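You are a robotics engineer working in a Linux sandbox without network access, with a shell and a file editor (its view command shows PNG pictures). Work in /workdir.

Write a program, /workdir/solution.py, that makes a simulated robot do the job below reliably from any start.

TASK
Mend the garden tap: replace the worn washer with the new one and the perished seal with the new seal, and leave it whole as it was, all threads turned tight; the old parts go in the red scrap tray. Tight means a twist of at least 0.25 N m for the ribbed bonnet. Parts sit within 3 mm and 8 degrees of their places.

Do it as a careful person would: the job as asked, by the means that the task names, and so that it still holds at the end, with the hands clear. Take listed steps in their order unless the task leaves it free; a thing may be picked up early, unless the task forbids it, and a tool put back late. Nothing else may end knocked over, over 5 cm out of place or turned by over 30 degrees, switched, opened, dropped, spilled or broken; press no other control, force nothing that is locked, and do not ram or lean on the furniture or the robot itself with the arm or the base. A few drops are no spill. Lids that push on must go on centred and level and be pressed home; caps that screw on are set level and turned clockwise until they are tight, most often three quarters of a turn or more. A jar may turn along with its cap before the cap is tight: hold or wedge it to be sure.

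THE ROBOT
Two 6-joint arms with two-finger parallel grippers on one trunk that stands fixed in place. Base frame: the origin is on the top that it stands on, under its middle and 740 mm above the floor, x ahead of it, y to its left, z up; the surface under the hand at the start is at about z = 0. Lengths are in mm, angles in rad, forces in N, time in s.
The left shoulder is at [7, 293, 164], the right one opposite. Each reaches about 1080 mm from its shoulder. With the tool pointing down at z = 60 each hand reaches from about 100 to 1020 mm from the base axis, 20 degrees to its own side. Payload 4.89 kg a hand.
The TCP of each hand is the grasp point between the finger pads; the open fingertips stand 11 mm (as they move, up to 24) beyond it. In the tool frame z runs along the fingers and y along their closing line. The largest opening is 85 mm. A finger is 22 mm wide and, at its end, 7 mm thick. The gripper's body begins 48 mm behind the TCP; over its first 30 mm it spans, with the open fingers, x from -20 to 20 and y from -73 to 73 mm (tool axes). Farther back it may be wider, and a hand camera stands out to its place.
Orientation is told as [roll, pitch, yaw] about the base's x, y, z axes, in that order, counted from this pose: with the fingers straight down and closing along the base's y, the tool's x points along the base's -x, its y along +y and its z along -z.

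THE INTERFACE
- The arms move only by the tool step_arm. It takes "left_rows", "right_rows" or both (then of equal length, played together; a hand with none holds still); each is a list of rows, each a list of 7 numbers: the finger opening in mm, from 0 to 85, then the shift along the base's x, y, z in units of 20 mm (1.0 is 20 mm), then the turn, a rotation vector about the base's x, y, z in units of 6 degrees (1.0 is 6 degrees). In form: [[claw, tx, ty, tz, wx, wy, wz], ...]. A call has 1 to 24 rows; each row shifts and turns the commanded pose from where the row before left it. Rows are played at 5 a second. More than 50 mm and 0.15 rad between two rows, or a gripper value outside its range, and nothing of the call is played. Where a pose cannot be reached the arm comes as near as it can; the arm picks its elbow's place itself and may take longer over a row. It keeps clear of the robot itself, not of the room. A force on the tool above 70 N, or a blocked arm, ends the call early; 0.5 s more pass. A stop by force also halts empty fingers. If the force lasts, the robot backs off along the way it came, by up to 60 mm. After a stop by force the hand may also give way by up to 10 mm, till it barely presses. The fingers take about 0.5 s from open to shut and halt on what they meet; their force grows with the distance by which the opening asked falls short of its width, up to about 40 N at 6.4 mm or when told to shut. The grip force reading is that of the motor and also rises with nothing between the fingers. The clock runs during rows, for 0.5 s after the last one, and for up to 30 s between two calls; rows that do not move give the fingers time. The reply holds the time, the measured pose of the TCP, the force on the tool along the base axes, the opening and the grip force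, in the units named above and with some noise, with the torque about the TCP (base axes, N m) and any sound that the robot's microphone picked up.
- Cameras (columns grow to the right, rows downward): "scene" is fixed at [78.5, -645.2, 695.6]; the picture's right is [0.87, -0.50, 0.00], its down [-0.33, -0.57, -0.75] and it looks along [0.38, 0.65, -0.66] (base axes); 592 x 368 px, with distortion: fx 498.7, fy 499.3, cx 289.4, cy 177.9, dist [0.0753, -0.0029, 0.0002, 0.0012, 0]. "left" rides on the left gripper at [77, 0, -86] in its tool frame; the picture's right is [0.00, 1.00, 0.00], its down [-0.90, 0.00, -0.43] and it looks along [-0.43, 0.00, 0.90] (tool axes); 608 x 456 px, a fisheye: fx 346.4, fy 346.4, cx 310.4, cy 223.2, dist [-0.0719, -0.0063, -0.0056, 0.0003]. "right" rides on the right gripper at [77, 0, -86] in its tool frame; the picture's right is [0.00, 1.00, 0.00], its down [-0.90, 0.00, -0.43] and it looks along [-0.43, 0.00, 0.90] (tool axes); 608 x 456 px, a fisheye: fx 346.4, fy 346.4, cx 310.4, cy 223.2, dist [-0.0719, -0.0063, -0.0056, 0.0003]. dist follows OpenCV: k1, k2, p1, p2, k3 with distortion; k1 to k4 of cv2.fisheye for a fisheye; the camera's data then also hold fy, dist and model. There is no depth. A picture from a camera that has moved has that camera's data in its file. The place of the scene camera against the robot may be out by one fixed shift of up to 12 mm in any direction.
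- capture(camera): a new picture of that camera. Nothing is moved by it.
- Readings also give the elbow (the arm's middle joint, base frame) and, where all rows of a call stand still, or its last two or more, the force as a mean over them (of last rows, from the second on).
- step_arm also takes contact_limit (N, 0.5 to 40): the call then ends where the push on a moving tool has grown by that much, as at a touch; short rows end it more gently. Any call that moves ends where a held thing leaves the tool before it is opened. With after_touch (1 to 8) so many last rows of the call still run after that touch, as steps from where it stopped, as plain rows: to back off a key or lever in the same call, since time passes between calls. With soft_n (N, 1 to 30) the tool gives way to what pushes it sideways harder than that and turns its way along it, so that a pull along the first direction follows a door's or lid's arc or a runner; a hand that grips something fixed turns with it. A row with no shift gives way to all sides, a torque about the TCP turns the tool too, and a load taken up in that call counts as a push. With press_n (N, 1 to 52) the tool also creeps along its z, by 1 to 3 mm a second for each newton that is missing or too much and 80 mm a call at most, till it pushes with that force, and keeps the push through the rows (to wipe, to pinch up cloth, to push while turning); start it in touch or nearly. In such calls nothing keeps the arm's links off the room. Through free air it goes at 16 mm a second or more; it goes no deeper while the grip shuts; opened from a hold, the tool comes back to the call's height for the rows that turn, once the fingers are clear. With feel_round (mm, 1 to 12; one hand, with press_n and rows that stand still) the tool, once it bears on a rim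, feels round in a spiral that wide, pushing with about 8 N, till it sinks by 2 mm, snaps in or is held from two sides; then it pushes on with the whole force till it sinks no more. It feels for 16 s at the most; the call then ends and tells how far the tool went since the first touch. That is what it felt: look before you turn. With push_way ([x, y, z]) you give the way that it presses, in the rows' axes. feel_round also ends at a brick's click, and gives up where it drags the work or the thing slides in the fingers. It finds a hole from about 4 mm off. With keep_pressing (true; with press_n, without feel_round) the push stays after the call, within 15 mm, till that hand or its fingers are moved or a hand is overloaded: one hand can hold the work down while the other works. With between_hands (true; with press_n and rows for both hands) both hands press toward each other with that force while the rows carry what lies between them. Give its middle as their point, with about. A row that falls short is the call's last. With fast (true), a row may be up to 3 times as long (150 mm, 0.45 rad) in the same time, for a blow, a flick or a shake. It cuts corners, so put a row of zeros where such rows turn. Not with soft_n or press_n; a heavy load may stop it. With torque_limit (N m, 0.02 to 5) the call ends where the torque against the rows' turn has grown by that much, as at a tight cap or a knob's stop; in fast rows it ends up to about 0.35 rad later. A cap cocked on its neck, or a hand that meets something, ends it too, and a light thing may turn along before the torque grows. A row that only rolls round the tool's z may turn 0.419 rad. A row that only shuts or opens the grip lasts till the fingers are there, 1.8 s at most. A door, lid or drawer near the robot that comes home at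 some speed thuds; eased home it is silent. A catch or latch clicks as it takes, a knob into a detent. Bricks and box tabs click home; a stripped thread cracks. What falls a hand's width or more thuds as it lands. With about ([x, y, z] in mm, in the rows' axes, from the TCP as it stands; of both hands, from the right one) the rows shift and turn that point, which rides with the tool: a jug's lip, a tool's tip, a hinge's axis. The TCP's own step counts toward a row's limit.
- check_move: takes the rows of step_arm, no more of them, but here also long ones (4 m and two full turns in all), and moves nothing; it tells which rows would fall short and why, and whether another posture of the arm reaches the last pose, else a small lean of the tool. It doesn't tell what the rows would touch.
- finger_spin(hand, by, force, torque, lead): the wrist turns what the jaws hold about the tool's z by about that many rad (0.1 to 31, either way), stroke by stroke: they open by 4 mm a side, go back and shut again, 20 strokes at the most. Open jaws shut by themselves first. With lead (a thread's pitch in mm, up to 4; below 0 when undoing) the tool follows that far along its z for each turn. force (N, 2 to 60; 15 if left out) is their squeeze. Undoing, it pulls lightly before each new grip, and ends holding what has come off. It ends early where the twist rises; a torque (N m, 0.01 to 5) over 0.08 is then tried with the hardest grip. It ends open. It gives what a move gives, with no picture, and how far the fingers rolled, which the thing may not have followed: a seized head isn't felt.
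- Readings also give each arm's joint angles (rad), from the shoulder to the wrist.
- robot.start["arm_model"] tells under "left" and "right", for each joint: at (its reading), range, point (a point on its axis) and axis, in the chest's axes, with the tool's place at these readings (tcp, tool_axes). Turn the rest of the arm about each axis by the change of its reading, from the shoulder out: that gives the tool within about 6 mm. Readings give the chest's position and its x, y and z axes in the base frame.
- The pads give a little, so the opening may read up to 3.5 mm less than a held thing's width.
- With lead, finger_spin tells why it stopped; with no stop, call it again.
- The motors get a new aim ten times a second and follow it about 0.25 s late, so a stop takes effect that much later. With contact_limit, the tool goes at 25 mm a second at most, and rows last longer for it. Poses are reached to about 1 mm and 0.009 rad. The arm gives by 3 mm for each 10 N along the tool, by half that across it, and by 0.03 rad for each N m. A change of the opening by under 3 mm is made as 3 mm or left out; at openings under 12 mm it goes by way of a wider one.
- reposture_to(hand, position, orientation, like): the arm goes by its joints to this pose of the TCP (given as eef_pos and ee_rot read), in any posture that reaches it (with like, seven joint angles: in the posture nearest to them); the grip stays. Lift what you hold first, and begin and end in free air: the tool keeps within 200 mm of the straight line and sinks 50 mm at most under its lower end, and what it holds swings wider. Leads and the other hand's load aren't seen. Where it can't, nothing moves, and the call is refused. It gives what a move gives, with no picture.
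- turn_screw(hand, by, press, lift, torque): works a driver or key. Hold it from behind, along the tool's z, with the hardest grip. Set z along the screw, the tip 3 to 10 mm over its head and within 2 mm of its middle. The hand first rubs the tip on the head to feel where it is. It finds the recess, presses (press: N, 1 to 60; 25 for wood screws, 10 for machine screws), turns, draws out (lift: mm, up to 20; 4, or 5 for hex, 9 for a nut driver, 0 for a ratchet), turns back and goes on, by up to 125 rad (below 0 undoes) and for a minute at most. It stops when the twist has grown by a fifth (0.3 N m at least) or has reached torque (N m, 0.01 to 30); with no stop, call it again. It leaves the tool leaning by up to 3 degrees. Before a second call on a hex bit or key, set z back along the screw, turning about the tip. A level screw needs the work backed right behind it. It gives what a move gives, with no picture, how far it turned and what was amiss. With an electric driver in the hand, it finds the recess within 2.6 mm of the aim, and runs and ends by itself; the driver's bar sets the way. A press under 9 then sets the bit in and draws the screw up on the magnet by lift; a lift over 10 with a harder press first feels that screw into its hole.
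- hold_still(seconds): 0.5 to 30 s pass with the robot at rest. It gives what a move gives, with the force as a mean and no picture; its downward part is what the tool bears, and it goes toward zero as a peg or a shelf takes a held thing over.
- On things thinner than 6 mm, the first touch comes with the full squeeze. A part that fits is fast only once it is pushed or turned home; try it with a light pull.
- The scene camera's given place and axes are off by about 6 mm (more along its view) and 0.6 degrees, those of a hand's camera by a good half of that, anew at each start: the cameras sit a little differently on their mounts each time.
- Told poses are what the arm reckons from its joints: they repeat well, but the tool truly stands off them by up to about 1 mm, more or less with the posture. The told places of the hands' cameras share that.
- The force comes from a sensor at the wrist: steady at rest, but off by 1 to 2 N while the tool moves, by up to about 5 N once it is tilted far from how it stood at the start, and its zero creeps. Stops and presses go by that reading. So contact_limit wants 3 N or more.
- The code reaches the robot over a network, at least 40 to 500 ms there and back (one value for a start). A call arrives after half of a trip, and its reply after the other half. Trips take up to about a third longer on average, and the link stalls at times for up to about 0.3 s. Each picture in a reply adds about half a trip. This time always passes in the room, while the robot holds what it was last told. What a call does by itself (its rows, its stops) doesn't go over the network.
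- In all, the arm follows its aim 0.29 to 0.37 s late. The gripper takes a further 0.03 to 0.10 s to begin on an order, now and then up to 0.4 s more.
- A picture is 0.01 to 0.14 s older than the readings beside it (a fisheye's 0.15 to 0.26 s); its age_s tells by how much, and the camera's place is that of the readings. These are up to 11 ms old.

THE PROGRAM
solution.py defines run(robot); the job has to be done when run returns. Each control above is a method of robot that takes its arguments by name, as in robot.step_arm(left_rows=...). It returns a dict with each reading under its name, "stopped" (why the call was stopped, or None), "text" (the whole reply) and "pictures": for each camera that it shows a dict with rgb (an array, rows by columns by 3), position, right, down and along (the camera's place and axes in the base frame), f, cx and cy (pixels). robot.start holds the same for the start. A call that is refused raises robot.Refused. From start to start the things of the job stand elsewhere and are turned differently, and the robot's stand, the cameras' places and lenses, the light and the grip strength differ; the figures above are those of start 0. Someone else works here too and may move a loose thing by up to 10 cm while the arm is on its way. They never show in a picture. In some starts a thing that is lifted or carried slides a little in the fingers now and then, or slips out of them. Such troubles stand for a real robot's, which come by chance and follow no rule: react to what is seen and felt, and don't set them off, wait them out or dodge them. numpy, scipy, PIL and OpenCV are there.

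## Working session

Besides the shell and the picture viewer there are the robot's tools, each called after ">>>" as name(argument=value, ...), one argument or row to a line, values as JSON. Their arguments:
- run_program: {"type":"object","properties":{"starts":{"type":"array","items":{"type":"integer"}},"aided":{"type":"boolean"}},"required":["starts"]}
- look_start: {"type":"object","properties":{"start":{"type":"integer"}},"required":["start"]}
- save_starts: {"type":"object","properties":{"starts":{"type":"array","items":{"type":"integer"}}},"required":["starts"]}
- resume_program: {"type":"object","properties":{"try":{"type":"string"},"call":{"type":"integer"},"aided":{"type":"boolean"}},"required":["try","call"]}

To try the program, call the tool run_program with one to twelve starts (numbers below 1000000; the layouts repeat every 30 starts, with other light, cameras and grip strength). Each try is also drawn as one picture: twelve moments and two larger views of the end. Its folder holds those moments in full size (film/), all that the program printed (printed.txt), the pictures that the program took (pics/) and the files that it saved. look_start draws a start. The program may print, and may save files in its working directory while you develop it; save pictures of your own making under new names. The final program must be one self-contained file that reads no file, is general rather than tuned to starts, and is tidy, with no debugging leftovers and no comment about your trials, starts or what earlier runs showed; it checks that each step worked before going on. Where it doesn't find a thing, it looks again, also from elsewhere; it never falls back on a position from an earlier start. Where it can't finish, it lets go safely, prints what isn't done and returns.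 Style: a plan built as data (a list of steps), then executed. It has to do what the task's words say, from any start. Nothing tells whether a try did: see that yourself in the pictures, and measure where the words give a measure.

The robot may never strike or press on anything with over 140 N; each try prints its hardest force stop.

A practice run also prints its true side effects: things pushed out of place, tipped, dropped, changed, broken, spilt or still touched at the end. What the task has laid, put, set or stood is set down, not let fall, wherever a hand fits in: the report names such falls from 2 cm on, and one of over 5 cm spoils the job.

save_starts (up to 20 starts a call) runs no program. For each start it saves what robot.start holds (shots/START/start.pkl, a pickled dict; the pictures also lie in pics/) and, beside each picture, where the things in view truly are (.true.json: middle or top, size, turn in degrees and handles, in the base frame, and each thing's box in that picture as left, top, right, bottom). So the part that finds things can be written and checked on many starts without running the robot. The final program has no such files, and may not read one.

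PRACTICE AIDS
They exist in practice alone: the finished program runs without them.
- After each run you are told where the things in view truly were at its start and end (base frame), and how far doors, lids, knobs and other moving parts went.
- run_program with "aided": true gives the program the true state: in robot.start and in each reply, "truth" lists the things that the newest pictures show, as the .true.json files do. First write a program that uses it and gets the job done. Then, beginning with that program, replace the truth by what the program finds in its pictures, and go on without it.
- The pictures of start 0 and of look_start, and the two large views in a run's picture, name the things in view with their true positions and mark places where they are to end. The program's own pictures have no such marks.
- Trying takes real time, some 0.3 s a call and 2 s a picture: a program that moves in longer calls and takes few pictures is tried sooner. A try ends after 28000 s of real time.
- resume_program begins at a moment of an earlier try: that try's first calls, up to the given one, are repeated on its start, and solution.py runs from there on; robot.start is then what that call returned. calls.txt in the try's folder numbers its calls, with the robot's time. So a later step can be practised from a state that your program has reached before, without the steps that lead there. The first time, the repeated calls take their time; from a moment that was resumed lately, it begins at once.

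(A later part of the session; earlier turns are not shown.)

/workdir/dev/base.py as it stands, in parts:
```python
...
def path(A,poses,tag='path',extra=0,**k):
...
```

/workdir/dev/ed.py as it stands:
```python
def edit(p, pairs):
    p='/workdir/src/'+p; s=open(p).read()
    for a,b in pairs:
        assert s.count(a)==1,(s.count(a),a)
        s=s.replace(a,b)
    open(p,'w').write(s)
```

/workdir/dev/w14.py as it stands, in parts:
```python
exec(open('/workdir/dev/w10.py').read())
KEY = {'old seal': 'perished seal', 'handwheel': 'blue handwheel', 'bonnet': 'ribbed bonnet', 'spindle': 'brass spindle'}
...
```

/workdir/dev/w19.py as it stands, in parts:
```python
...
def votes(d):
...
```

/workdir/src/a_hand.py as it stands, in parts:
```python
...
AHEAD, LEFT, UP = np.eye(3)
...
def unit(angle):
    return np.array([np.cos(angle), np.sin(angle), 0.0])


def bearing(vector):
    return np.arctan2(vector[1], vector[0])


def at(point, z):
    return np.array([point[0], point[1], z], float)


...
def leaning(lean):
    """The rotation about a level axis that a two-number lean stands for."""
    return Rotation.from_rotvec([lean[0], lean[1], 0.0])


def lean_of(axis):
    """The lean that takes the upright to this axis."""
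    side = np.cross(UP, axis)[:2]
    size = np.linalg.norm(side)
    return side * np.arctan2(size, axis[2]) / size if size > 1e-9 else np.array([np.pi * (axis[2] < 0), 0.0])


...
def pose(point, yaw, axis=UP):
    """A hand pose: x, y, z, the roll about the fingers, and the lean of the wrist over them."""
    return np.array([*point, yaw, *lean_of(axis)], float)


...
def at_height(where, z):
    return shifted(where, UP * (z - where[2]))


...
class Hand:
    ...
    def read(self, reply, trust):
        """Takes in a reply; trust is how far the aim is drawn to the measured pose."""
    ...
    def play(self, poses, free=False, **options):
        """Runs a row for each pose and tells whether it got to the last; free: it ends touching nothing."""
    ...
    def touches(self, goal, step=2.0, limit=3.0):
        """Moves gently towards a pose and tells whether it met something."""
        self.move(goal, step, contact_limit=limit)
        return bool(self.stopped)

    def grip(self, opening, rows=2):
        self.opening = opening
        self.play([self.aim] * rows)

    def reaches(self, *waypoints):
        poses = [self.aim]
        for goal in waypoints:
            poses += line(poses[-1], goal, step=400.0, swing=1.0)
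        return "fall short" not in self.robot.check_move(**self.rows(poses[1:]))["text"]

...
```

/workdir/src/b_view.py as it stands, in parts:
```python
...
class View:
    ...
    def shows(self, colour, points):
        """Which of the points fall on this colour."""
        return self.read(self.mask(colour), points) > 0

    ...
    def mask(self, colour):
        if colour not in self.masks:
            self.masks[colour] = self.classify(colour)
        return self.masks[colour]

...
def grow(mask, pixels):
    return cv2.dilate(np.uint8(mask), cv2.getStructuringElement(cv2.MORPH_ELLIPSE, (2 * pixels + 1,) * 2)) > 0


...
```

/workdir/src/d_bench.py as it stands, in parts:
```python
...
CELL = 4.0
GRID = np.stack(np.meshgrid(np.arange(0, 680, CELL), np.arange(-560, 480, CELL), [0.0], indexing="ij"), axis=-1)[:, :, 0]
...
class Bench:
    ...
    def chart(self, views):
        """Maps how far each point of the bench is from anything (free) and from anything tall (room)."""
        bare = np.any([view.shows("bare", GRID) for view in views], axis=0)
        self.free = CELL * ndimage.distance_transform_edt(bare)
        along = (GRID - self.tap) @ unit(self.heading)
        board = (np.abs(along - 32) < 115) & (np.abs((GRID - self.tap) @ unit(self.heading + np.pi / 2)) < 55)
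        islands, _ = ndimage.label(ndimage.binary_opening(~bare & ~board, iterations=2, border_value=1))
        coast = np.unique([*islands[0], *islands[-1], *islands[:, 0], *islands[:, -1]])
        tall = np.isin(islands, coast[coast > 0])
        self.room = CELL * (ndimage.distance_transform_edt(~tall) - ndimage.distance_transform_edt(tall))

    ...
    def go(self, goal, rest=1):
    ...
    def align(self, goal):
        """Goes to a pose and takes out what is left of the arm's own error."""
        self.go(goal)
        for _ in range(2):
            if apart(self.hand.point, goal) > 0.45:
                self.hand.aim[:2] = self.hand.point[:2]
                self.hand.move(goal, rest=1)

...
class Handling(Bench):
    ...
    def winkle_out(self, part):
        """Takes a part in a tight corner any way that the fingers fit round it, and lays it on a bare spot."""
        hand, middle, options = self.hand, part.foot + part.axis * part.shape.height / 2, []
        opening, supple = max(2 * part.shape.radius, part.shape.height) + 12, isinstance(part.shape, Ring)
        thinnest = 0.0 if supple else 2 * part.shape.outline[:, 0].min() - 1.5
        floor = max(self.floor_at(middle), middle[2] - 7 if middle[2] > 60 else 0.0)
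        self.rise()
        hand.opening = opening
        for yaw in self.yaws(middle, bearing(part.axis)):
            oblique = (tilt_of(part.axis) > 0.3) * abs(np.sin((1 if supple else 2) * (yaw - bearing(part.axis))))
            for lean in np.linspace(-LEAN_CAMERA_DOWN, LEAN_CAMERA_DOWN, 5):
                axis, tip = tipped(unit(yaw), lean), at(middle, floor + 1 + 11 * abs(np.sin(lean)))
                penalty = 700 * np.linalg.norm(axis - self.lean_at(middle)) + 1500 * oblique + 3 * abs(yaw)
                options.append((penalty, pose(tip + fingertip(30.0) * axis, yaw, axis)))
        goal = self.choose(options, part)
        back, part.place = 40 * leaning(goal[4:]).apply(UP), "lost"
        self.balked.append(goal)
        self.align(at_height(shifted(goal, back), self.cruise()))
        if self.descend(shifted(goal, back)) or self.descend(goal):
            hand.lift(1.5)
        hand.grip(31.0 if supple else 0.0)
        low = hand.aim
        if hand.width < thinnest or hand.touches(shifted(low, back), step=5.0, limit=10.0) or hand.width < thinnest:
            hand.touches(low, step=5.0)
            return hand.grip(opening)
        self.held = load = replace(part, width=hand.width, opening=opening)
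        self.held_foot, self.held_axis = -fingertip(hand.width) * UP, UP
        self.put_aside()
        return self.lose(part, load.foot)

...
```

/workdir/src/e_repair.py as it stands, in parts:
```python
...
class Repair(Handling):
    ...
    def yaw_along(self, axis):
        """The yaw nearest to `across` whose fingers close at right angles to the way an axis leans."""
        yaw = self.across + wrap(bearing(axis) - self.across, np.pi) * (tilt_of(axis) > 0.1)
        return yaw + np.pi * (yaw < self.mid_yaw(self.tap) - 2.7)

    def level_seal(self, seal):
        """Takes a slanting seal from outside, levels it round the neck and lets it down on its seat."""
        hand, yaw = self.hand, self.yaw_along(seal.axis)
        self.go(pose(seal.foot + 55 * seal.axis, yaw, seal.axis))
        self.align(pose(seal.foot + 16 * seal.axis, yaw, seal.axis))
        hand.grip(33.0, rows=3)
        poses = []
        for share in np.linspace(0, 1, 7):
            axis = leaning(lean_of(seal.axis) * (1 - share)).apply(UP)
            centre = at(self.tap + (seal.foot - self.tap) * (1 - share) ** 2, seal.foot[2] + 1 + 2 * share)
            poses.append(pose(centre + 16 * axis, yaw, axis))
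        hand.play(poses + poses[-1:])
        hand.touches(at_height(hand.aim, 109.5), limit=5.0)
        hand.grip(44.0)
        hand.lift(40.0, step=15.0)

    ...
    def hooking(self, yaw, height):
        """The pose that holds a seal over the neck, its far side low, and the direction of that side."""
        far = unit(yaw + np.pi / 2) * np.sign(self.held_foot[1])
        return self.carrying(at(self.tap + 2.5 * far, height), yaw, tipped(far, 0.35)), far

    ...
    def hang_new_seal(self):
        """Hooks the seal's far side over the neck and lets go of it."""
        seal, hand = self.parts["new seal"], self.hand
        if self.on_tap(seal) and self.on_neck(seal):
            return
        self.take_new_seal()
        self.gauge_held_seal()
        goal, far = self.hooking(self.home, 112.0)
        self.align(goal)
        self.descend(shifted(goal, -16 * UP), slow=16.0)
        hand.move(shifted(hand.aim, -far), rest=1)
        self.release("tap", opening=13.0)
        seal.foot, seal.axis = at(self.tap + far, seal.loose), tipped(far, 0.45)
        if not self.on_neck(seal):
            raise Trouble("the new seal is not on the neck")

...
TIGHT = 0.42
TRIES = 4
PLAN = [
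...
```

View /workdir/v/a.png

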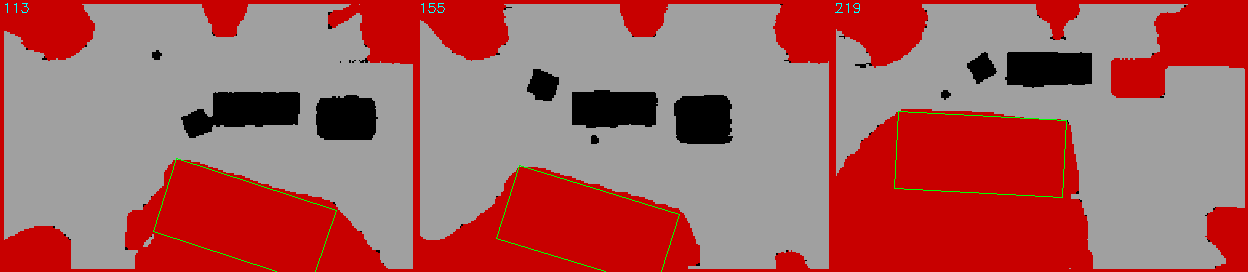

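```bash
cd /workdir; cat > /tmp/e.py <<'E'
import sys; sys.path.insert(0,'/workdir/dev')
from ed import edit
edit('d_bench.py', [
("""        bare = np.any([view.shows("bare", GRID) for view in views], axis=0)
        self.free = CELL * ndimage.distance_transform_edt(bare)
        along = (GRID - self.tap) @ unit(self.heading)
        board = (np.abs(along - 32) < 115) & (np.abs((GRID - self.tap) @ unit(self.heading + np.pi / 2)) < 55)
        islands, _ = ndimage.label(ndimage.binary_opening(~bare & ~board, iterations=2, border_value=1))
""","""        def votes(colour):
            return np.sum([view.shows(colour, GRID) for view in views], axis=0)

        lit = np.sum([view.read(~view.mask("dark"), GRID) for view in views], axis=0)
        leaflet = ndimage.binary_opening(votes("bare") <= lit / 2, np.ones((11, 11))) & (GRID[..., 0] > self.tap[0] + 70)
        bare = (votes("bare") > 0) & ~leaflet
        self.free = CELL * ndimage.distance_transform_edt(bare)
        along = (GRID - self.tap) @ unit(self.heading)
        board = (np.abs(along - 32) < 115) & (np.abs((GRID - self.tap) @ unit(self.heading + np.pi / 2)) < 55)
        tray = grow(ndimage.binary_opening(votes("red") > lit / 2, np.ones((7, 7))), 5)
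        islands, _ = ndimage.label(ndimage.binary_opening(~bare & ~board & ~tray, iterations=2, border_value=1))
"""),
("""        opening, supple = max(2 * part.shape.radius, part.shape.height) + 12, isinstance(part.shape, Ring)
""","""        opening, supple = 2 * part.shape.radius + 14, isinstance(part.shape, Ring)
        sides = 2 if 0 < part.shape.height < opening - 8 else 1
"""),
("""abs(np.sin((1 if supple else 2) * (yaw - bearing(part.axis))))""","""abs(np.sin(sides * (yaw - bearing(part.axis))))"""),
("1500 * oblique","3000 / sides * oblique"),
])
edit('e_repair.py', [
("""        goal, far = self.hooking(self.home, 112.0)
""","""        inwards = self.hooking(self.home, 112.0)[1] @ (self.tap - self.base) < 0
        goal, far = self.hooking(self.home + np.pi * inwards, 112.0)
"""),
("""        \"\"\"Hooks the seal's far side over the neck and lets go of it.\"\"\"""",
 """        \"\"\"Hooks the seal's far side over the neck and lets go of it, so that it slants away from the arm's base.\"\"\""""),
("""        hand, yaw = self.hand, self.yaw_along(seal.axis)
        self.go(pose(seal.foot + 55 * seal.axis, yaw, seal.axis))
        self.align(pose(seal.foot + 16 * seal.axis, yaw, seal.axis))
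        hand.grip(33.0, rows=3)
        poses = []
        for share in np.linspace(0, 1, 7):
            axis = leaning(lean_of(seal.axis) * (1 - share)).apply(UP)
            centre = at(self.tap + (seal.foot - self.tap) * (1 - share) ** 2, seal.foot[2] + 1 + 2 * share)
            poses.append(pose(centre + 16 * axis, yaw, axis))
        hand.play(poses + poses[-1:])
        hand.touches(at_height(hand.aim, 109.5), limit=5.0)
""","""        def holding(centre, slant, clearance=16.0):
            axis = leaning(lean_of(seal.axis) * (slant - upright)).apply(UP)
            return pose(centre + clearance * axis, self.yaw_along(seal.axis), axis)

        hand = self.hand
        for upright in (0.0, 0.5, 1.0):
            if hand.reaches(holding(seal.foot, 1.0, 55.0), holding(seal.foot - 3 * UP, 1.0)):
                break
        self.go(holding(seal.foot, 1.0, 55.0))
        self.align(holding(seal.foot, 1.0))
        hand.grip(33.0, rows=3)
        poses = [holding(at(self.tap + (seal.foot - self.tap) * slant ** 2, seal.foot[2] + 3 - 2 * slant), slant)
                 for slant in np.linspace(1, 0, 7)]
        hand.play(poses + poses[-1:])
        hand.touches(at_height(hand.aim, 109.5), limit=5.0)
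"""),
("TRIES = 4","TRIES = 6"),
])
E
python /tmp/e.py; ./mk.sh; python dev/w14.py 'bonnet:06[023]*:5' 'spindle:06[023]*:4' 'new.washer:06[023]*:4' > /tmp/before.txt; cut -d' ' -f1 /tmp/before.txt | sort | uniq -c; grep -v GOOD /tmp/before.txt | grep -v "z 1[0-9][0-9]" | cut -c1-150
```

```text
      6 FALSE
     55 GOOD
      6 miss
      2 none
miss 259 bonnet [12, 13, 14] off 0 nothing z 18 tilt None
FALSE 259 bonnet 20 off   0 sc 1.00 al 0.89 seen 0.93 ov 0.84 err [39.1 -5.1  0.5] z 18 tilt 180/None 4s
FALSE 259 bonnet 23 off   0 sc 1.00 al 0.87 seen 0.93 ov 0.83 err [-5.8 11.7  0.5] z 18 tilt 180/None 3s
miss 259 bonnet [29] off 0 nothing z 18 tilt None
miss 259 bonnet [32, 33, 34] off 0 nothing z 18 tilt None
miss 294 bonnet 16 off   1 sc 0.83 al 0.82 seen 0.83 ov 0.72 err [-1.8  5.2  8.5] z 29 tilt 152/180 4s
miss 294 bonnet 29 off   2 sc 0.85 al 0.81 seen 0.87 ov 0.74 err [-1.3  0.6  5.4] z 29 tilt 167/180 4s
none 224 spindle 148 off 139 sc 1.00 al 0.23 seen 0.90 ov 0.47 err [138.9 -61.3   4.8] z 8 tilt 2/97 3s
FALSE 278 spindle 39 off   5 sc 0.89 al 0.96 seen 0.87 ov 0.73 err [ 2.1  1.8 -8.5] z 18 tilt 122/97 3s
FALSE 278 spindle 42 off  27 sc 0.89 al 0.94 seen 0.86 ov 0.72 err [ 2.4  1.6 -9.8] z 18 tilt 123/97 3s
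FALSE 213 new washer 53 off 161 sc 1.00 al 0.76 seen 0.94 ov 0.72 err [130.6  76.8   7.2] z 16 tilt 6/108 2s
none 224 new washer 124 off 263 sc 1.00 al 0.04 seen 1.00 ov 0.45 err [-134.3  218.7  -19. ] z 8 tilt 175/103 2s
FALSE 269 new washer 52 off   6 sc 0.97 al 0.88 seen 0.46 ov 0.71 err [ 2.1  0.3 -7.7] z 15 tilt 102/114 2s
```

```bash
cd /workdir; ls; wc -l src/*; cat mk.sh; cat src/a_hand.py
```

```text
__pycache__
dev
mk.sh
pics
runs
shots
solution.py
src
src_v1
src_v2
start0
v
  186 src/a_hand.py
  343 src/b_view.py
   50 src/c_parts.py
   18 src/d1.py
  608 src/d_bench.py
  467 src/e_repair.py
   82 src/wrap.py
   11 src/x0.py
   31 src/x1.py
   36 src/x2.py
   16 src/x3.py
   19 src/x4.py
   36 src/x5.py
 1903 total
#!/bin/bash
# mk.sh [dev files...]: development build; mk.sh final: the clean program
cd /workdir/src
if [ "$1" = final ]; then cat [a-f]_*.py > ../solution.py; else cat [a-f]_*.py "$@" wrap.py > ../solution.py; fi
python -m py_compile ../solution.py && python -m pyflakes ../solution.py 2>/dev/null | head
"""Mends the garden tap with the right arm and its camera.

Lengths are in mm, angles in rad, forces in N. The tap is stripped from the top down, the old
washer and seal go to the scrap tray, the new ones go in, and the tap is closed again.
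"""
from dataclasses import dataclass, replace
from itertools import chain

import cv2
import numpy as np
from scipy import ndimage
from scipy.optimize import least_squares
from scipy.spatial.transform import Rotation

AHEAD, LEFT, UP = np.eye(3)
LEVEL = (AHEAD, LEFT)


class Trouble(Exception):
    """A step did not work."""


# ------------------------------------------------------------------------------------ geometry

def unit(angle):
    return np.array([np.cos(angle), np.sin(angle), 0.0])


def bearing(vector):
    return np.arctan2(vector[1], vector[0])


def at(point, z):
    return np.array([point[0], point[1], z], float)


def apart(first, second):
    """The distance between two points as seen from above."""
    return np.hypot(first[0] - second[0], first[1] - second[1])


def wrap(angle, period=2 * np.pi):
    return (angle + period / 2) % period - period / 2


def leaning(lean):
    """The rotation about a level axis that a two-number lean stands for."""
    return Rotation.from_rotvec([lean[0], lean[1], 0.0])


def lean_of(axis):
    """The lean that takes the upright to this axis."""
    side = np.cross(UP, axis)[:2]
    size = np.linalg.norm(side)
    return side * np.arctan2(size, axis[2]) / size if size > 1e-9 else np.array([np.pi * (axis[2] < 0), 0.0])


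def tilt_of(axis):
    return np.linalg.norm(lean_of(axis))


def tipped(towards, angle):
    """The upright, tipped by an angle towards a level direction."""
    return UP * np.cos(angle) + towards * np.sin(angle)


def pose(point, yaw, axis=UP):
    """A hand pose: x, y, z, the roll about the fingers, and the lean of the wrist over them."""
    return np.array([*point, yaw, *lean_of(axis)], float)


def turn_of(where):
    return leaning(where[4:]) * Rotation.from_rotvec(UP * where[3])


def pose_from(point, turn, near_yaw):
    axis = turn.apply(UP)
    yaw = (leaning(lean_of(axis)).inv() * turn).as_rotvec()[2]
    return pose(point, near_yaw + wrap(yaw - near_yaw), axis)


def shifted(where, shift, roll=0.0):
    return where + np.array([*shift, roll, 0.0, 0.0])


def at_height(where, z):
    return shifted(where, UP * (z - where[2]))


def line(start, goal, step=45.0, swing=0.14):
    """Poses from start to goal, at most step mm and swing rad apart."""
    span = goal - start
    turn = max(100 * (turn_of(end + span / 100) * turn_of(end).inv()).magnitude() for end in (start, start + span / 2, goal))
    count = int(np.ceil(max(np.linalg.norm(span[:3]) / step, turn / swing, 1) - 1e-6))
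    return [start + span * k / count for k in range(1, count + 1)]


def block(origin, way, ends, half_width, heights):
    """Points on the edges of a box that runs along a level direction."""
    return np.array([at(origin + along * unit(way) + across * unit(way + np.pi / 2), z) for z in heights
                     for along in np.linspace(*ends, 7) for across in np.linspace(-half_width, half_width, 3)])


def fingertip(opening):
    """How far the fingertips stand beyond the TCP."""
    return np.interp(opening, [8, 20, 38, 45, 60, 85], [24.6, 24.1, 22.8, 21.7, 19.0, 11.0])


# ---------------------------------------------------------------------------------------- arm

class Hand:
    """One arm: keeps its commanded pose (aim) and turns poses into rows."""

    def __init__(self, robot, side):
        self.robot, self.side = robot, side
        self.aim = np.zeros(6)
        self.read(robot.start, trust=1.0)
        self.opening = min(85.0, self.width)

    def read(self, reply, trust):
        """Takes in a reply; trust is how far the aim is drawn to the measured pose."""
        self.stopped, self.text = reply["stopped"], reply["text"]
        self.width = reply[f"{self.side}_width"]
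        self.force = np.array(reply[f"{self.side}_wrist_force"])
        self.torque = np.array(reply[f"{self.side}_torque"])
        self.point = np.array(reply[f"{self.side}_eef_pos"])
        self.turn = Rotation.from_euler("xyz", reply[f"{self.side}_ee_rot"])
        self.pose = pose_from(self.point, self.turn, self.aim[3])
        self.aim = self.aim + trust * (self.pose - self.aim)

    def rows(self, poses):
        rows, last = [], self.aim
        for where in poses:
            turn = (turn_of(where) * turn_of(last).inv()).as_rotvec() / np.radians(6)
            rows.append([float(v) for v in (self.opening, *(where[:3] - last[:3]) / 20, *turn)])
            last = where
        return {f"{self.side}_rows": rows}

    def play(self, poses, free=False, **options):
        """Runs a row for each pose and tells whether it got to the last; free: it ends touching nothing."""
        heard = ""
        for first in range(0, len(poses), 24):
            part, yaw = poses[first:first + 24], self.aim[3]
            reply = self.robot.step_arm(**self.rows(part), **options)
            short = bool(reply["stopped"]) or "out of reach" in reply["text"]
            self.aim = np.array(part[-1], float)
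            if short:
                self.aim[3] = (yaw + self.aim[3]) / 2
            self.read(reply, trust=1.0 if short else 0.5 if free else 0.0)
            self.text = heard = heard + self.text
            if short:
                return False
        return True

    def move(self, goal, step=45.0, swing=0.14, rest=0, **options):
        return self.play(line(self.aim, goal, step, swing) + [goal] * rest, **options)

    def lift(self, height, step=45.0, **options):
        return self.move(shifted(self.aim, UP * height), step, **options)

    def roll(self, angle, rise=0.0, swing=0.39, **options):
        return self.move(shifted(self.aim, UP * rise, angle), swing=swing, **options)

    def touches(self, goal, step=2.0, limit=3.0):
        """Moves gently towards a pose and tells whether it met something."""
        self.move(goal, step, contact_limit=limit)
        return bool(self.stopped)

    def grip(self, opening, rows=2):
        self.opening = opening
        self.play([self.aim] * rows)

    def reaches(self, *waypoints):
        poses = [self.aim]
        for goal in waypoints:
            poses += line(poses[-1], goal, step=400.0, swing=1.0)
        return "fall short" not in self.robot.check_move(**self.rows(poses[1:]))["text"]

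    def fingers(self):
        """The corners of both fingers, which hide what lies behind them."""
        inner, tip = self.width / 2, fingertip(self.width)
        corners = np.array([(x, y, z) for x in (-11.5, 11.5) for y in (inner - 0.5, inner + 9) for z in (-tip - 0.5, 30)])
        return [self.point + self.turn.apply(corners * [1, side, 1]) for side in (1, -1)]

    def picture(self):
        return self.robot.capture(camera=self.side)["pictures"][self.side]
```

```bash
cd /workdir; cat src/b_view.py
```

```text
# ------------------------------------------------------------------------------------- vision

ROUND = np.array([unit(angle) for angle in np.arange(12) * np.pi / 6])


class View:
    """One picture of the hand's camera, balanced so that the bench is neutral grey.

    fingers and woods are point sets whose convex hulls hold the fingers and the wooden things."""

    def __init__(self, picture, mount, fingers=(), woods=()):
        self.picture, self.fingers, self.woods = picture, fingers, woods
        self.lens = (np.array([picture["f"], picture["fy"]]), np.array([picture["cx"], picture["cy"]]))
        self.remount(mount)
        raw = cv2.GaussianBlur(picture["rgb"].astype(np.float32), (0, 0), 0.7)
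        top, low = raw.max(axis=2), raw.min(axis=2)
        plain = (top > 0.5 * np.percentile(top, 80)) & (top - low < 0.3 * top) & (top < 250)
        plain[:len(plain) // 8] = plain[-len(plain) // 3:] = False
        self.rgb = raw / np.median(raw[plain] if plain.any() else raw.reshape(-1, 3), axis=0)
        self.light = self.rgb.max(axis=2)
        self.masks = {}

    def remount(self, mount):
        """Applies a correction of the camera's mount: a shift and a turn in its own axes."""
        told = np.array([self.picture[key] for key in ("right", "down", "along")], float).T
        self.origin = np.array(self.picture["position"]) + told @ mount[:3]
        self.axes = told @ Rotation.from_rotvec(mount[3:]).as_matrix()

    def bend(self, angle):
        return angle * np.polyval([*self.picture["dist"][::-1], 1.0], angle * angle)

    def project(self, points):
        local = (np.asarray(points, float) - self.origin) @ self.axes
        side = np.maximum(np.hypot(local[..., 0], local[..., 1]), 1e-9)
        angle = np.arctan2(side, local[..., 2])
        bent = np.where(angle < 1.2, self.bend(angle), angle)
        return local[..., :2] * (bent / side)[..., None] * self.lens[0] + self.lens[1]

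    def on_level(self, pixels, z):
        """The points at height z that these pixels show."""
        flat = (np.asarray(pixels, float) - self.lens[1]) / self.lens[0]
        bent = np.maximum(np.linalg.norm(flat, axis=-1, keepdims=True), 1e-9)
        angles = np.linspace(0, 1.2, 400)
        angle = np.interp(bent, self.bend(angles), angles)
        rays = np.concatenate([flat / bent * np.sin(angle), np.cos(angle)], axis=-1) @ self.axes.T
        return self.origin + rays * (z - self.origin[2]) / np.minimum(rays[..., 2:], -1e-3)

    def read(self, image, points):
        pixels = self.project(points)
        return ndimage.map_coordinates(np.float32(image), [pixels[..., 1], pixels[..., 0]], order=0)

    def shows(self, colour, points):
        """Which of the points fall on this colour."""
        return self.read(self.mask(colour), points) > 0

    def shows_bore(self, middle):
        """Whether a level face is much darker at its middle than further out."""
        return np.median(self.read(self.light, middle + 2 * ROUND)) < 0.6 * np.median(self.read(self.light, middle + 12 * ROUND))

    def covered(self, pieces):
        return draw(self, pieces, (0, 0, *self.light.shape[::-1])) > 0

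    def blobs(self, colour, but=()):
        """The outlines of this colour's patches, without what these pieces cover."""
        mask = self.mask(colour) & ~grow(self.covered(but), 2)
        joined = cv2.morphologyEx(np.uint8(mask), cv2.MORPH_CLOSE, np.ones((3, 3)))
        outlines = cv2.findContours(joined, cv2.RETR_EXTERNAL, cv2.CHAIN_APPROX_NONE)[0]
        return [outline[:, 0] for outline in outlines if len(outline) > 16]

    def mask(self, colour):
        if colour not in self.masks:
            self.masks[colour] = self.classify(colour)
        return self.masks[colour]

    def classify(self, colour):
        """The pixels that are red, blue, green, warm (wood or brass), brass, dark, dull (grey-brown) or bare."""
        red, green, blue = np.moveaxis(self.rgb, 2, 0)
        scale = self.light + 0.15
        redness = (red - green - 0.8 * np.maximum(green - blue, 0)) / scale
        if colour == "red":
            return redness > 0.17
        if colour == "blue":
            return (blue - green) / scale > 0.13
        if colour == "green":
            return ((green - red) / scale > 0.06) & (green > blue)
        if colour == "warm":
            around = cv2.medianBlur(np.uint8(np.clip(self.light * 100, 0, 255)), 61) / 100
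            glare = (self.light > 1.2 * np.maximum(around, 0.8)) & (red > 1.02 * blue)
            yellow = (red + green) / 2 - blue > 0.2 * scale
            return (ndimage.binary_fill_holes(yellow) & (self.light > 1.0) | yellow | glare) & (redness < 0.17)
        if colour == "brass":
            brass, depth = self.mask("warm").copy(), (red - blue) / (red + 0.05)
            for wood in (grow(self.covered([piece]), 3) & brass for piece in self.woods):
                deep = depth > np.percentile(depth[wood], 35) + 0.12 if wood.any() else wood
                brass &= ~wood | cv2.morphologyEx(np.uint8(deep), cv2.MORPH_CLOSE, np.ones((5, 5))).astype(bool)
            return brass
        if colour == "dark":
            return self.light < 0.4
        if colour == "dull":
            warmth = (red - blue) / (self.light + 0.1)
            around = cv2.medianBlur(np.uint8(np.clip(warmth * 200 + 50, 0, 255)), 25) / 200 - 0.25
            thin = (np.abs(warmth - around) > 0.06) & (ndimage.gaussian_gradient_magnitude(warmth, 1.0) < 0.035)
            dull = (warmth > 0.08) & (warmth < 0.29) & (red > green) & (self.light > 0.25)
            on_red = (cv2.medianBlur(np.uint8(self.mask("red")), 41) > 0) & ndimage.binary_fill_holes(self.mask("red"))
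            return np.where(on_red, (redness < 0.33) & (red > green), dull & thin | ndimage.binary_opening(dull, np.ones((4, 4))))
        plain = self.light - self.rgb.min(axis=2) < 0.2 * scale
        edges = ndimage.gaussian_gradient_magnitude(np.log(scale), 1.2) > 0.022
        regions, _ = ndimage.label(~grow(edges | ~plain | (self.light < 0.22), 5))
        sizes = np.bincount(regions.ravel())
        return grow((sizes > 0.04 * regions.size)[regions] & (regions > 0), 6)


class Lathe:
    """A turned part, given by its outline: (radius, height over its foot); rests: the tilts it can lie at."""

    give = 2.2

    def __init__(self, colour, outline, rests=(0.0,)):
        self.colour, self.outline, self.rests = colour, np.array(outline, float), rests
        self.radius, self.height = self.outline.max(axis=0)

    def rise(self, tilt):
        """The height of the foot over what the part rests on."""
        return max(*self.outline @ [np.sin(tilt), -np.cos(tilt)], 0.0)

    def guesses(self, views, spot, floor):
        """Feet and axes of the ways in which the part may rest at a spot."""
        for tilt in self.rests:
            for way in np.arange(12 if 0.1 < tilt < 3.0 else 1) * np.pi / 6:
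                axis = tipped(unit(way), tilt)
                yield at(spot - self.height / 2 * axis, floor + self.rise(tilt)), axis

    def pieces(self, foot, axis, eye):
        """Point sets whose convex hulls make up the part."""
        rim = leaning(lean_of(axis)).apply([unit(a) for a in np.arange(32) * np.pi / 16])
        circles = foot + self.outline[:, None, :1] * rim + self.outline[:, None, 1:] * axis
        return np.concatenate([circles[:-1], circles[1:]], axis=1)


class Ring:
    """A round seal; its foot is its centre."""

    middle, cord, radius, height, give, rests = 16.8, 2.2, 19.0, 0.0, 4.2, (0.0,)

    def __init__(self, colour):
        self.colour = colour

    def rise(self, tilt):
        return self.cord + self.middle * np.sin(tilt)

    def guesses(self, views, spot, floor):
        """For the ring lying flat or leaning, the centres near a spot that put most of its cord on its colour."""
        centres = at(spot, 0.0) + np.mgrid[-36:37:2, -36:37:2, floor / 2 + 2:floor / 2 + 21:4.5].reshape(3, -1).T
        for axis in [UP] + [tipped(way, tilt) for way in ROUND[::2] for tilt in (0.45, 1.0)]:
            spokes = leaning(lean_of(axis)).apply(ROUND)
            hits = sum(weight * view.shows(self.colour, centres[:, None] + radius * spokes).sum(axis=1)
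                       for view in views for radius, weight in [(11.0, -0.5), (self.middle, 1.0), (23.0, -0.5)])
            yield centres[np.argmax(hits)], axis

    def pieces(self, foot, axis, eye):
        line = foot + self.middle * leaning(lean_of(axis)).apply([unit(a) for a in np.arange(25) * np.pi / 12])
        sight = (eye - foot) / np.linalg.norm(eye - foot)
        disc = self.cord * leaning(lean_of(sight)).apply(ROUND)
        circles = line[:, None] + disc
        return np.concatenate([circles[:-1], circles[1:]], axis=1)


def draw(view, pieces, box):
    """How much of each pixel in the box the pieces cover."""
    left, top, right, bottom = box
    fine = np.zeros((3 * (bottom - top), 3 * (right - left)), np.uint8)
    for piece in pieces:
        corners = ((view.project(piece) - [left, top]) * 3 + 1) * 16
        cv2.fillConvexPoly(fine, cv2.convexHull(np.int32(np.round(corners))), 255, shift=4)
    return cv2.resize(fine, (right - left, bottom - top), interpolation=cv2.INTER_AREA) / np.float32(255)


def thickest(outline):
    """The pixel that lies deepest inside an outline."""
    depth = ndimage.distance_transform_edt(cv2.fillPoly(np.zeros(outline.max(axis=0)[::-1] + 2, np.uint8), [outline], 1))
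    return np.unravel_index(np.argmax(depth), depth.shape)[::-1]


def grow(mask, pixels):
    return cv2.dilate(np.uint8(mask), cv2.getStructuringElement(cv2.MORPH_ELLIPSE, (2 * pixels + 1,) * 2)) > 0


class Window:
    """The piece of a view round a shape: its pixels of the shape's colour, and those that tell anything."""

    def __init__(self, view, shape, foot, axis, hidden, margin):
        self.view, self.shape = view, shape
        pixels = view.project(shape.pieces(foot, axis, view.origin)).reshape(-1, 2)
        low = np.maximum(pixels.min(axis=0) - margin, 0).astype(int)
        high = np.minimum(pixels.max(axis=0) + margin, view.light.shape[::-1]).astype(int)
        self.box, self.usable = (*low, *high), bool(np.all(high - low >= 2 * margin))
        if self.usable:
            inside = np.s_[low[1]:high[1], low[0]:high[0]]
            unknown = grow(view.mask("dark")[inside], 1) | (draw(view, [*view.fingers, *hidden], self.box) > 0)
            self.colour = view.mask(shape.colour)[inside]
            if shape.colour == "brass":
                unknown |= view.mask("red")[inside] & grow(self.colour, 2)
            self.known = self.colour | ~unknown

    def cover(self, foot, axis):
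        return draw(self.view, self.shape.pieces(foot, axis, self.view.origin), self.box)

    def terms(self, here, nudged, blur):
        """Blurred images: the change with each nudge, the change with a swelling, and the misfit."""
        cover = self.cover(*here)
        foreign = self.colour & ~grow(cover > 0.5, int(3 * blur + 2))
        weight = self.known & ~grow(foreign, int(3 * blur + 3))
        images = [self.cover(*ahead) - self.cover(*back) for ahead, back in nudged]
        images += [cv2.dilate(cover, cv2.getStructuringElement(cv2.MORPH_ELLIPSE, (3, 3))) - cover, self.colour - cover]
        return np.array([cv2.GaussianBlur(image * weight, (0, 0), blur).ravel() for image in images], float)

    def tally(self, foot, axis):
        inside = self.cover(foot, axis) > 0.5
        band = grow(inside, 7) & ~grow(inside, 3) & self.known
        shown = inside & self.known
        either = shown | grow(inside, 7) & self.colour
        counted = (inside, shown, shown & grow(self.colour, 1), band, band & ~self.colour, shown & self.colour, either)
        return np.array([np.sum(pixels) for pixels in counted])


class Fit:
    """The pose in which a shape covers the pixels of its colour best, in one view or several.

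    The shape may move along `shifts` and turn about `tilts`; `hidden` are pieces that may cover it.
    seen: the share of it that can show; score: the share of that which has its colour;
    alone: the share of its surroundings which has not; overlap: how far shape and colour coincide."""

    def __init__(self, views, shape, foot, axis=UP, shifts=LEVEL, tilts=(), hidden=(), blurs=(3.0, 1.2)):
        self.views, self.shape, self.shifts, self.tilts = views, shape, shifts, tilts
        self.foot, self.axis = np.array(foot, float), np.array(axis, float)
        windows = [Window(view, shape, self.foot, self.axis, hidden, 9 + 4 * blurs[0]) for view in views]
        windows = [window for window in windows if window.usable]
        if windows and len(shifts) + len(tilts):
            for blur in blurs:
                self.descend(windows, blur)
        inside, shown, coloured, band, clear, both, either = sum((w.tally(self.foot, self.axis) for w in windows), np.zeros(7))
        self.seen, self.alone, self.overlap = shown / max(inside, 1), clear / max(band, 1), both / max(either, 1)
        self.score = coloured / shown if self.seen > 0.2 else 0.0

    def moved(self, step):
        """Foot and axis after a step, all of whose numbers are in mm."""
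        half = self.shape.height / 2
        turn = sum((s * t for s, t in zip(step[len(self.shifts):], self.tilts)), np.zeros(3))
        axis = Rotation.from_rotvec(turn / max(half, self.shape.radius)).apply(self.axis)
        return self.foot + half * (self.axis - axis) + sum(s * d for s, d in zip(step, self.shifts)), axis

    def descend(self, windows, blur):
        """Gauss-Newton steps; one more unknown takes up the swelling of blurred colour."""
        count = len(self.shifts) + len(self.tilts)
        pixel = np.linalg.norm(self.foot - self.views[0].origin) / self.views[0].lens[0][0]
        for _ in range(12):
            nudged = [(self.moved(nudge), self.moved(-nudge)) for nudge in np.eye(count) * pixel / 2]
            terms = np.hstack([window.terms((self.foot, self.axis), nudged, blur) for window in windows])
            normal = terms[:-1] @ terms[:-1].T
            damping = 3e-4 * np.trace(normal) / count + 0.02
            step = np.linalg.solve(normal + damping * np.eye(count + 1), terms[:-1] @ terms[-1])[:count]
            step *= min(1.0, 3 * blur / max(np.abs(step).max(), 1e-9))
            self.foot, self.axis = self.moved(step * pixel)
            if np.abs(step).max() < 0.04 * blur:
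                break

    @property
    def middle(self):
        return self.foot + self.axis * self.shape.height / 2

    @property
    def tilt(self):
        return tilt_of(self.axis)

    @property
    def merit(self):
        return self.score * self.alone


def candidates(view, shape, z):
    """Fits of the shape, standing at height z, to each patch of its colour and about its size."""
    fits = []
    for outline in view.blobs(shape.colour):
        foot = at(view.on_level(outline.mean(axis=0), z + shape.height / 3), z)
        model = view.project(shape.pieces(foot, UP, view.origin)).reshape(-1, 2)
        areas = [cv2.contourArea(cv2.convexHull(np.float32(points))) for points in (outline, model)]
        if 0.55 * areas[1] < areas[0] < 1.3 * areas[1] + 1.5 * len(outline) and apart(foot, view.origin) < 500:
            fit = Fit([view], shape, foot)
            if fit.score > 0.88 and fit.alone > 0.85 and fit.seen > 0.7:
                fits.append(fit)
    return fits


def agreed(fits, within):
    """The place that most views agree on; printed look-alikes shift from view to view."""
    groups = [[other for other in fits if apart(other.foot, fit.foot) < within] for fit in fits]
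    best = max(groups, key=lambda group: sum(fit.merit - 0.6 for fit in group), default=[])
    return np.median([fit.foot for fit in best], axis=0) if len(best) >= 2 else None


def board_heading(views, centre, ends, half_width):
    """The direction of a wooden board that runs between two distances from the centre."""
    def outline(margin):
        along = np.linspace(ends[0] - margin, ends[1] + margin, 25)
        across = np.linspace(-half_width - margin, half_width + margin, 12)
        return np.array([(a, b) for a in along for b in across[[0, -1]]] + [(a, b) for a in along[[0, -1]] for b in across])

    angles, scores = np.radians(np.arange(-180, 180)), 0.0
    frames = np.array([[unit(a), unit(a + np.pi / 2)] for a in angles])
    for view in views:
        for margin in (-5, -3, -1, 1, 3, 5):
            scores = scores - np.sign(margin) * view.shows("warm", centre + outline(margin) @ frames).mean(axis=1)
    return angles[np.argmax(ndimage.gaussian_filter1d(scores, 2, mode="wrap"))]


def tray_in(view):
    """The middle of the red tray and the direction of its long side, if all of it shows."""
    for outline in view.blobs("red"):
        rim = np.float32(view.on_level(outline, TRAY_RIM - 3)[:, :2])
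        middle, sides, angle = cv2.minAreaRect(rim)
        if np.allclose(sorted(sides), [92, 132], atol=11) and cv2.contourArea(rim) > 0.85 * np.prod(sides):
            return at(middle, TRAY_FLOOR), np.radians(angle + 90 * (sides[0] < sides[1]))
    return None


def calibrate(fits, mount):
    """The camera's mount and the place of a part that was fitted in several views."""
    pixels = [fit.views[0].project(fit.middle) for fit in fits]
    z = fits[0].middle[2]

    def misfit(values):
        errors = [values[:3] / 3.0, values[3:6] / 0.006]
        for fit, pixel in zip(fits, pixels):
            fit.views[0].remount(values[:6])
            errors.append((fit.views[0].project(at(values[6:], z)) - pixel) / 0.4)
        return np.concatenate(errors)

    guess = np.concatenate([mount, np.median([fit.foot[:2] for fit in fits], axis=0)])
    best = least_squares(misfit, guess, x_scale=[1, 1, 1, 0.003, 0.003, 0.003, 1, 1], loss="soft_l1", f_scale=2.0).x
    misfit(best)
    return best[:6], at(best[6:], 0.0)
```

```bash
cd /workdir; cat src/c_parts.py
```

```text
# -------------------------------------------------------------------------------------- parts

TRAY_RIM, TRAY_FLOOR = 22.0, 4.0
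BOBBIN_PLATE, BOBBIN_SEAT, BOBBIN_TOP = 8.0, 21.0, 22.0
BOARD_ENDS, BOARD_HALF_WIDTH, BOARD_TOP = (-76.0, 132.0), 40.0, 10.0
SEAL_SEAT, NECK_RIM = 90.0, 102.0
LEAD = 2.0 / (2 * np.pi)
FLAT = np.pi / 6
NECK = Lathe("brass", [(14, NECK_RIM - 4), (14, NECK_RIM), (4.5, NECK_RIM), (4.5, NECK_RIM + 20)])
BODY = Lathe("brass", [(19, 48), (19, 88), (14, 88), (14, NECK_RIM)])
WHEEL = Lathe("blue", [(8, 0), (20.3, 7.5), (20.3, 20), (17.5, 22.5)], (0.0, np.pi / 2, np.pi))
BONNET = Lathe("brass", [(17, 0), (18.3, 3), (18.3, 14), (17.5, 16), (13, 24), (13, 37)], (0.0, np.pi / 2, 1.87, np.pi))
SPINDLE = Lathe("brass", [(9.5, 0), (10, 1), (10, 8), (6.5, 8), (6.5, 43), (6, 43), (6, 60.5)], (0.0, 1.66))
WASHER = [(9.5, 3), (9.5, 7), (4, 7), (4, 33)], (0.0, 1.78)


@dataclass(eq=False)
class Part:
    """A loose part of the tap: how it is held, and where it is."""

    name: str
    shape: object
    grip: float          # the TCP's height over its foot when it is held upright
    waist: float         # where along its axis it is gripped when it has toppled
    width: float         # the jaws' opening on it
    opening: float       # the jaws' opening round it
    seat: float          # its foot's height in the whole tap
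    loose: float         # its foot's height when it merely lies in the tap
    place: str = "tap"   # or "hand", "bench", "tray", "lost"
    twist: float = 0.0   # how far it has been turned since it sat in the tap

    def __post_init__(self):
        self.foot, self.axis = self.seat * UP, UP

    @property
    def toppled(self):
        return isinstance(self.shape, Lathe) and tilt_of(self.axis) > 0.3


def tap_parts():
    parts = [Part("handwheel", WHEEL, 22.7, 18, 40.5, 60, 140.5, 142.0),
             Part("bonnet", BONNET, 24.6, 16, 38.0, 56, 92.4, 99.9),
             Part("spindle", SPINDLE, 55.5, 32, 12.5, 32, 94.5, 94.5),
             Part("worn washer", Lathe("green", *WASHER), 44.5, 24, 7.9, 24, 88.0, 88.0),
             Part("new washer", Lathe("brass", *WASHER), 44.5, 24, 7.9, 24, 88.0, 88.0, "bench"),
             Part("old seal", Ring("dull"), 26.0, 0, 6.2, 18, SEAL_SEAT, 98.0),
             Part("new seal", Ring("red"), 26.0, 0, 6.2, 18, SEAL_SEAT, 98.0, "bench")]
    return {part.name: part for part in parts}
```

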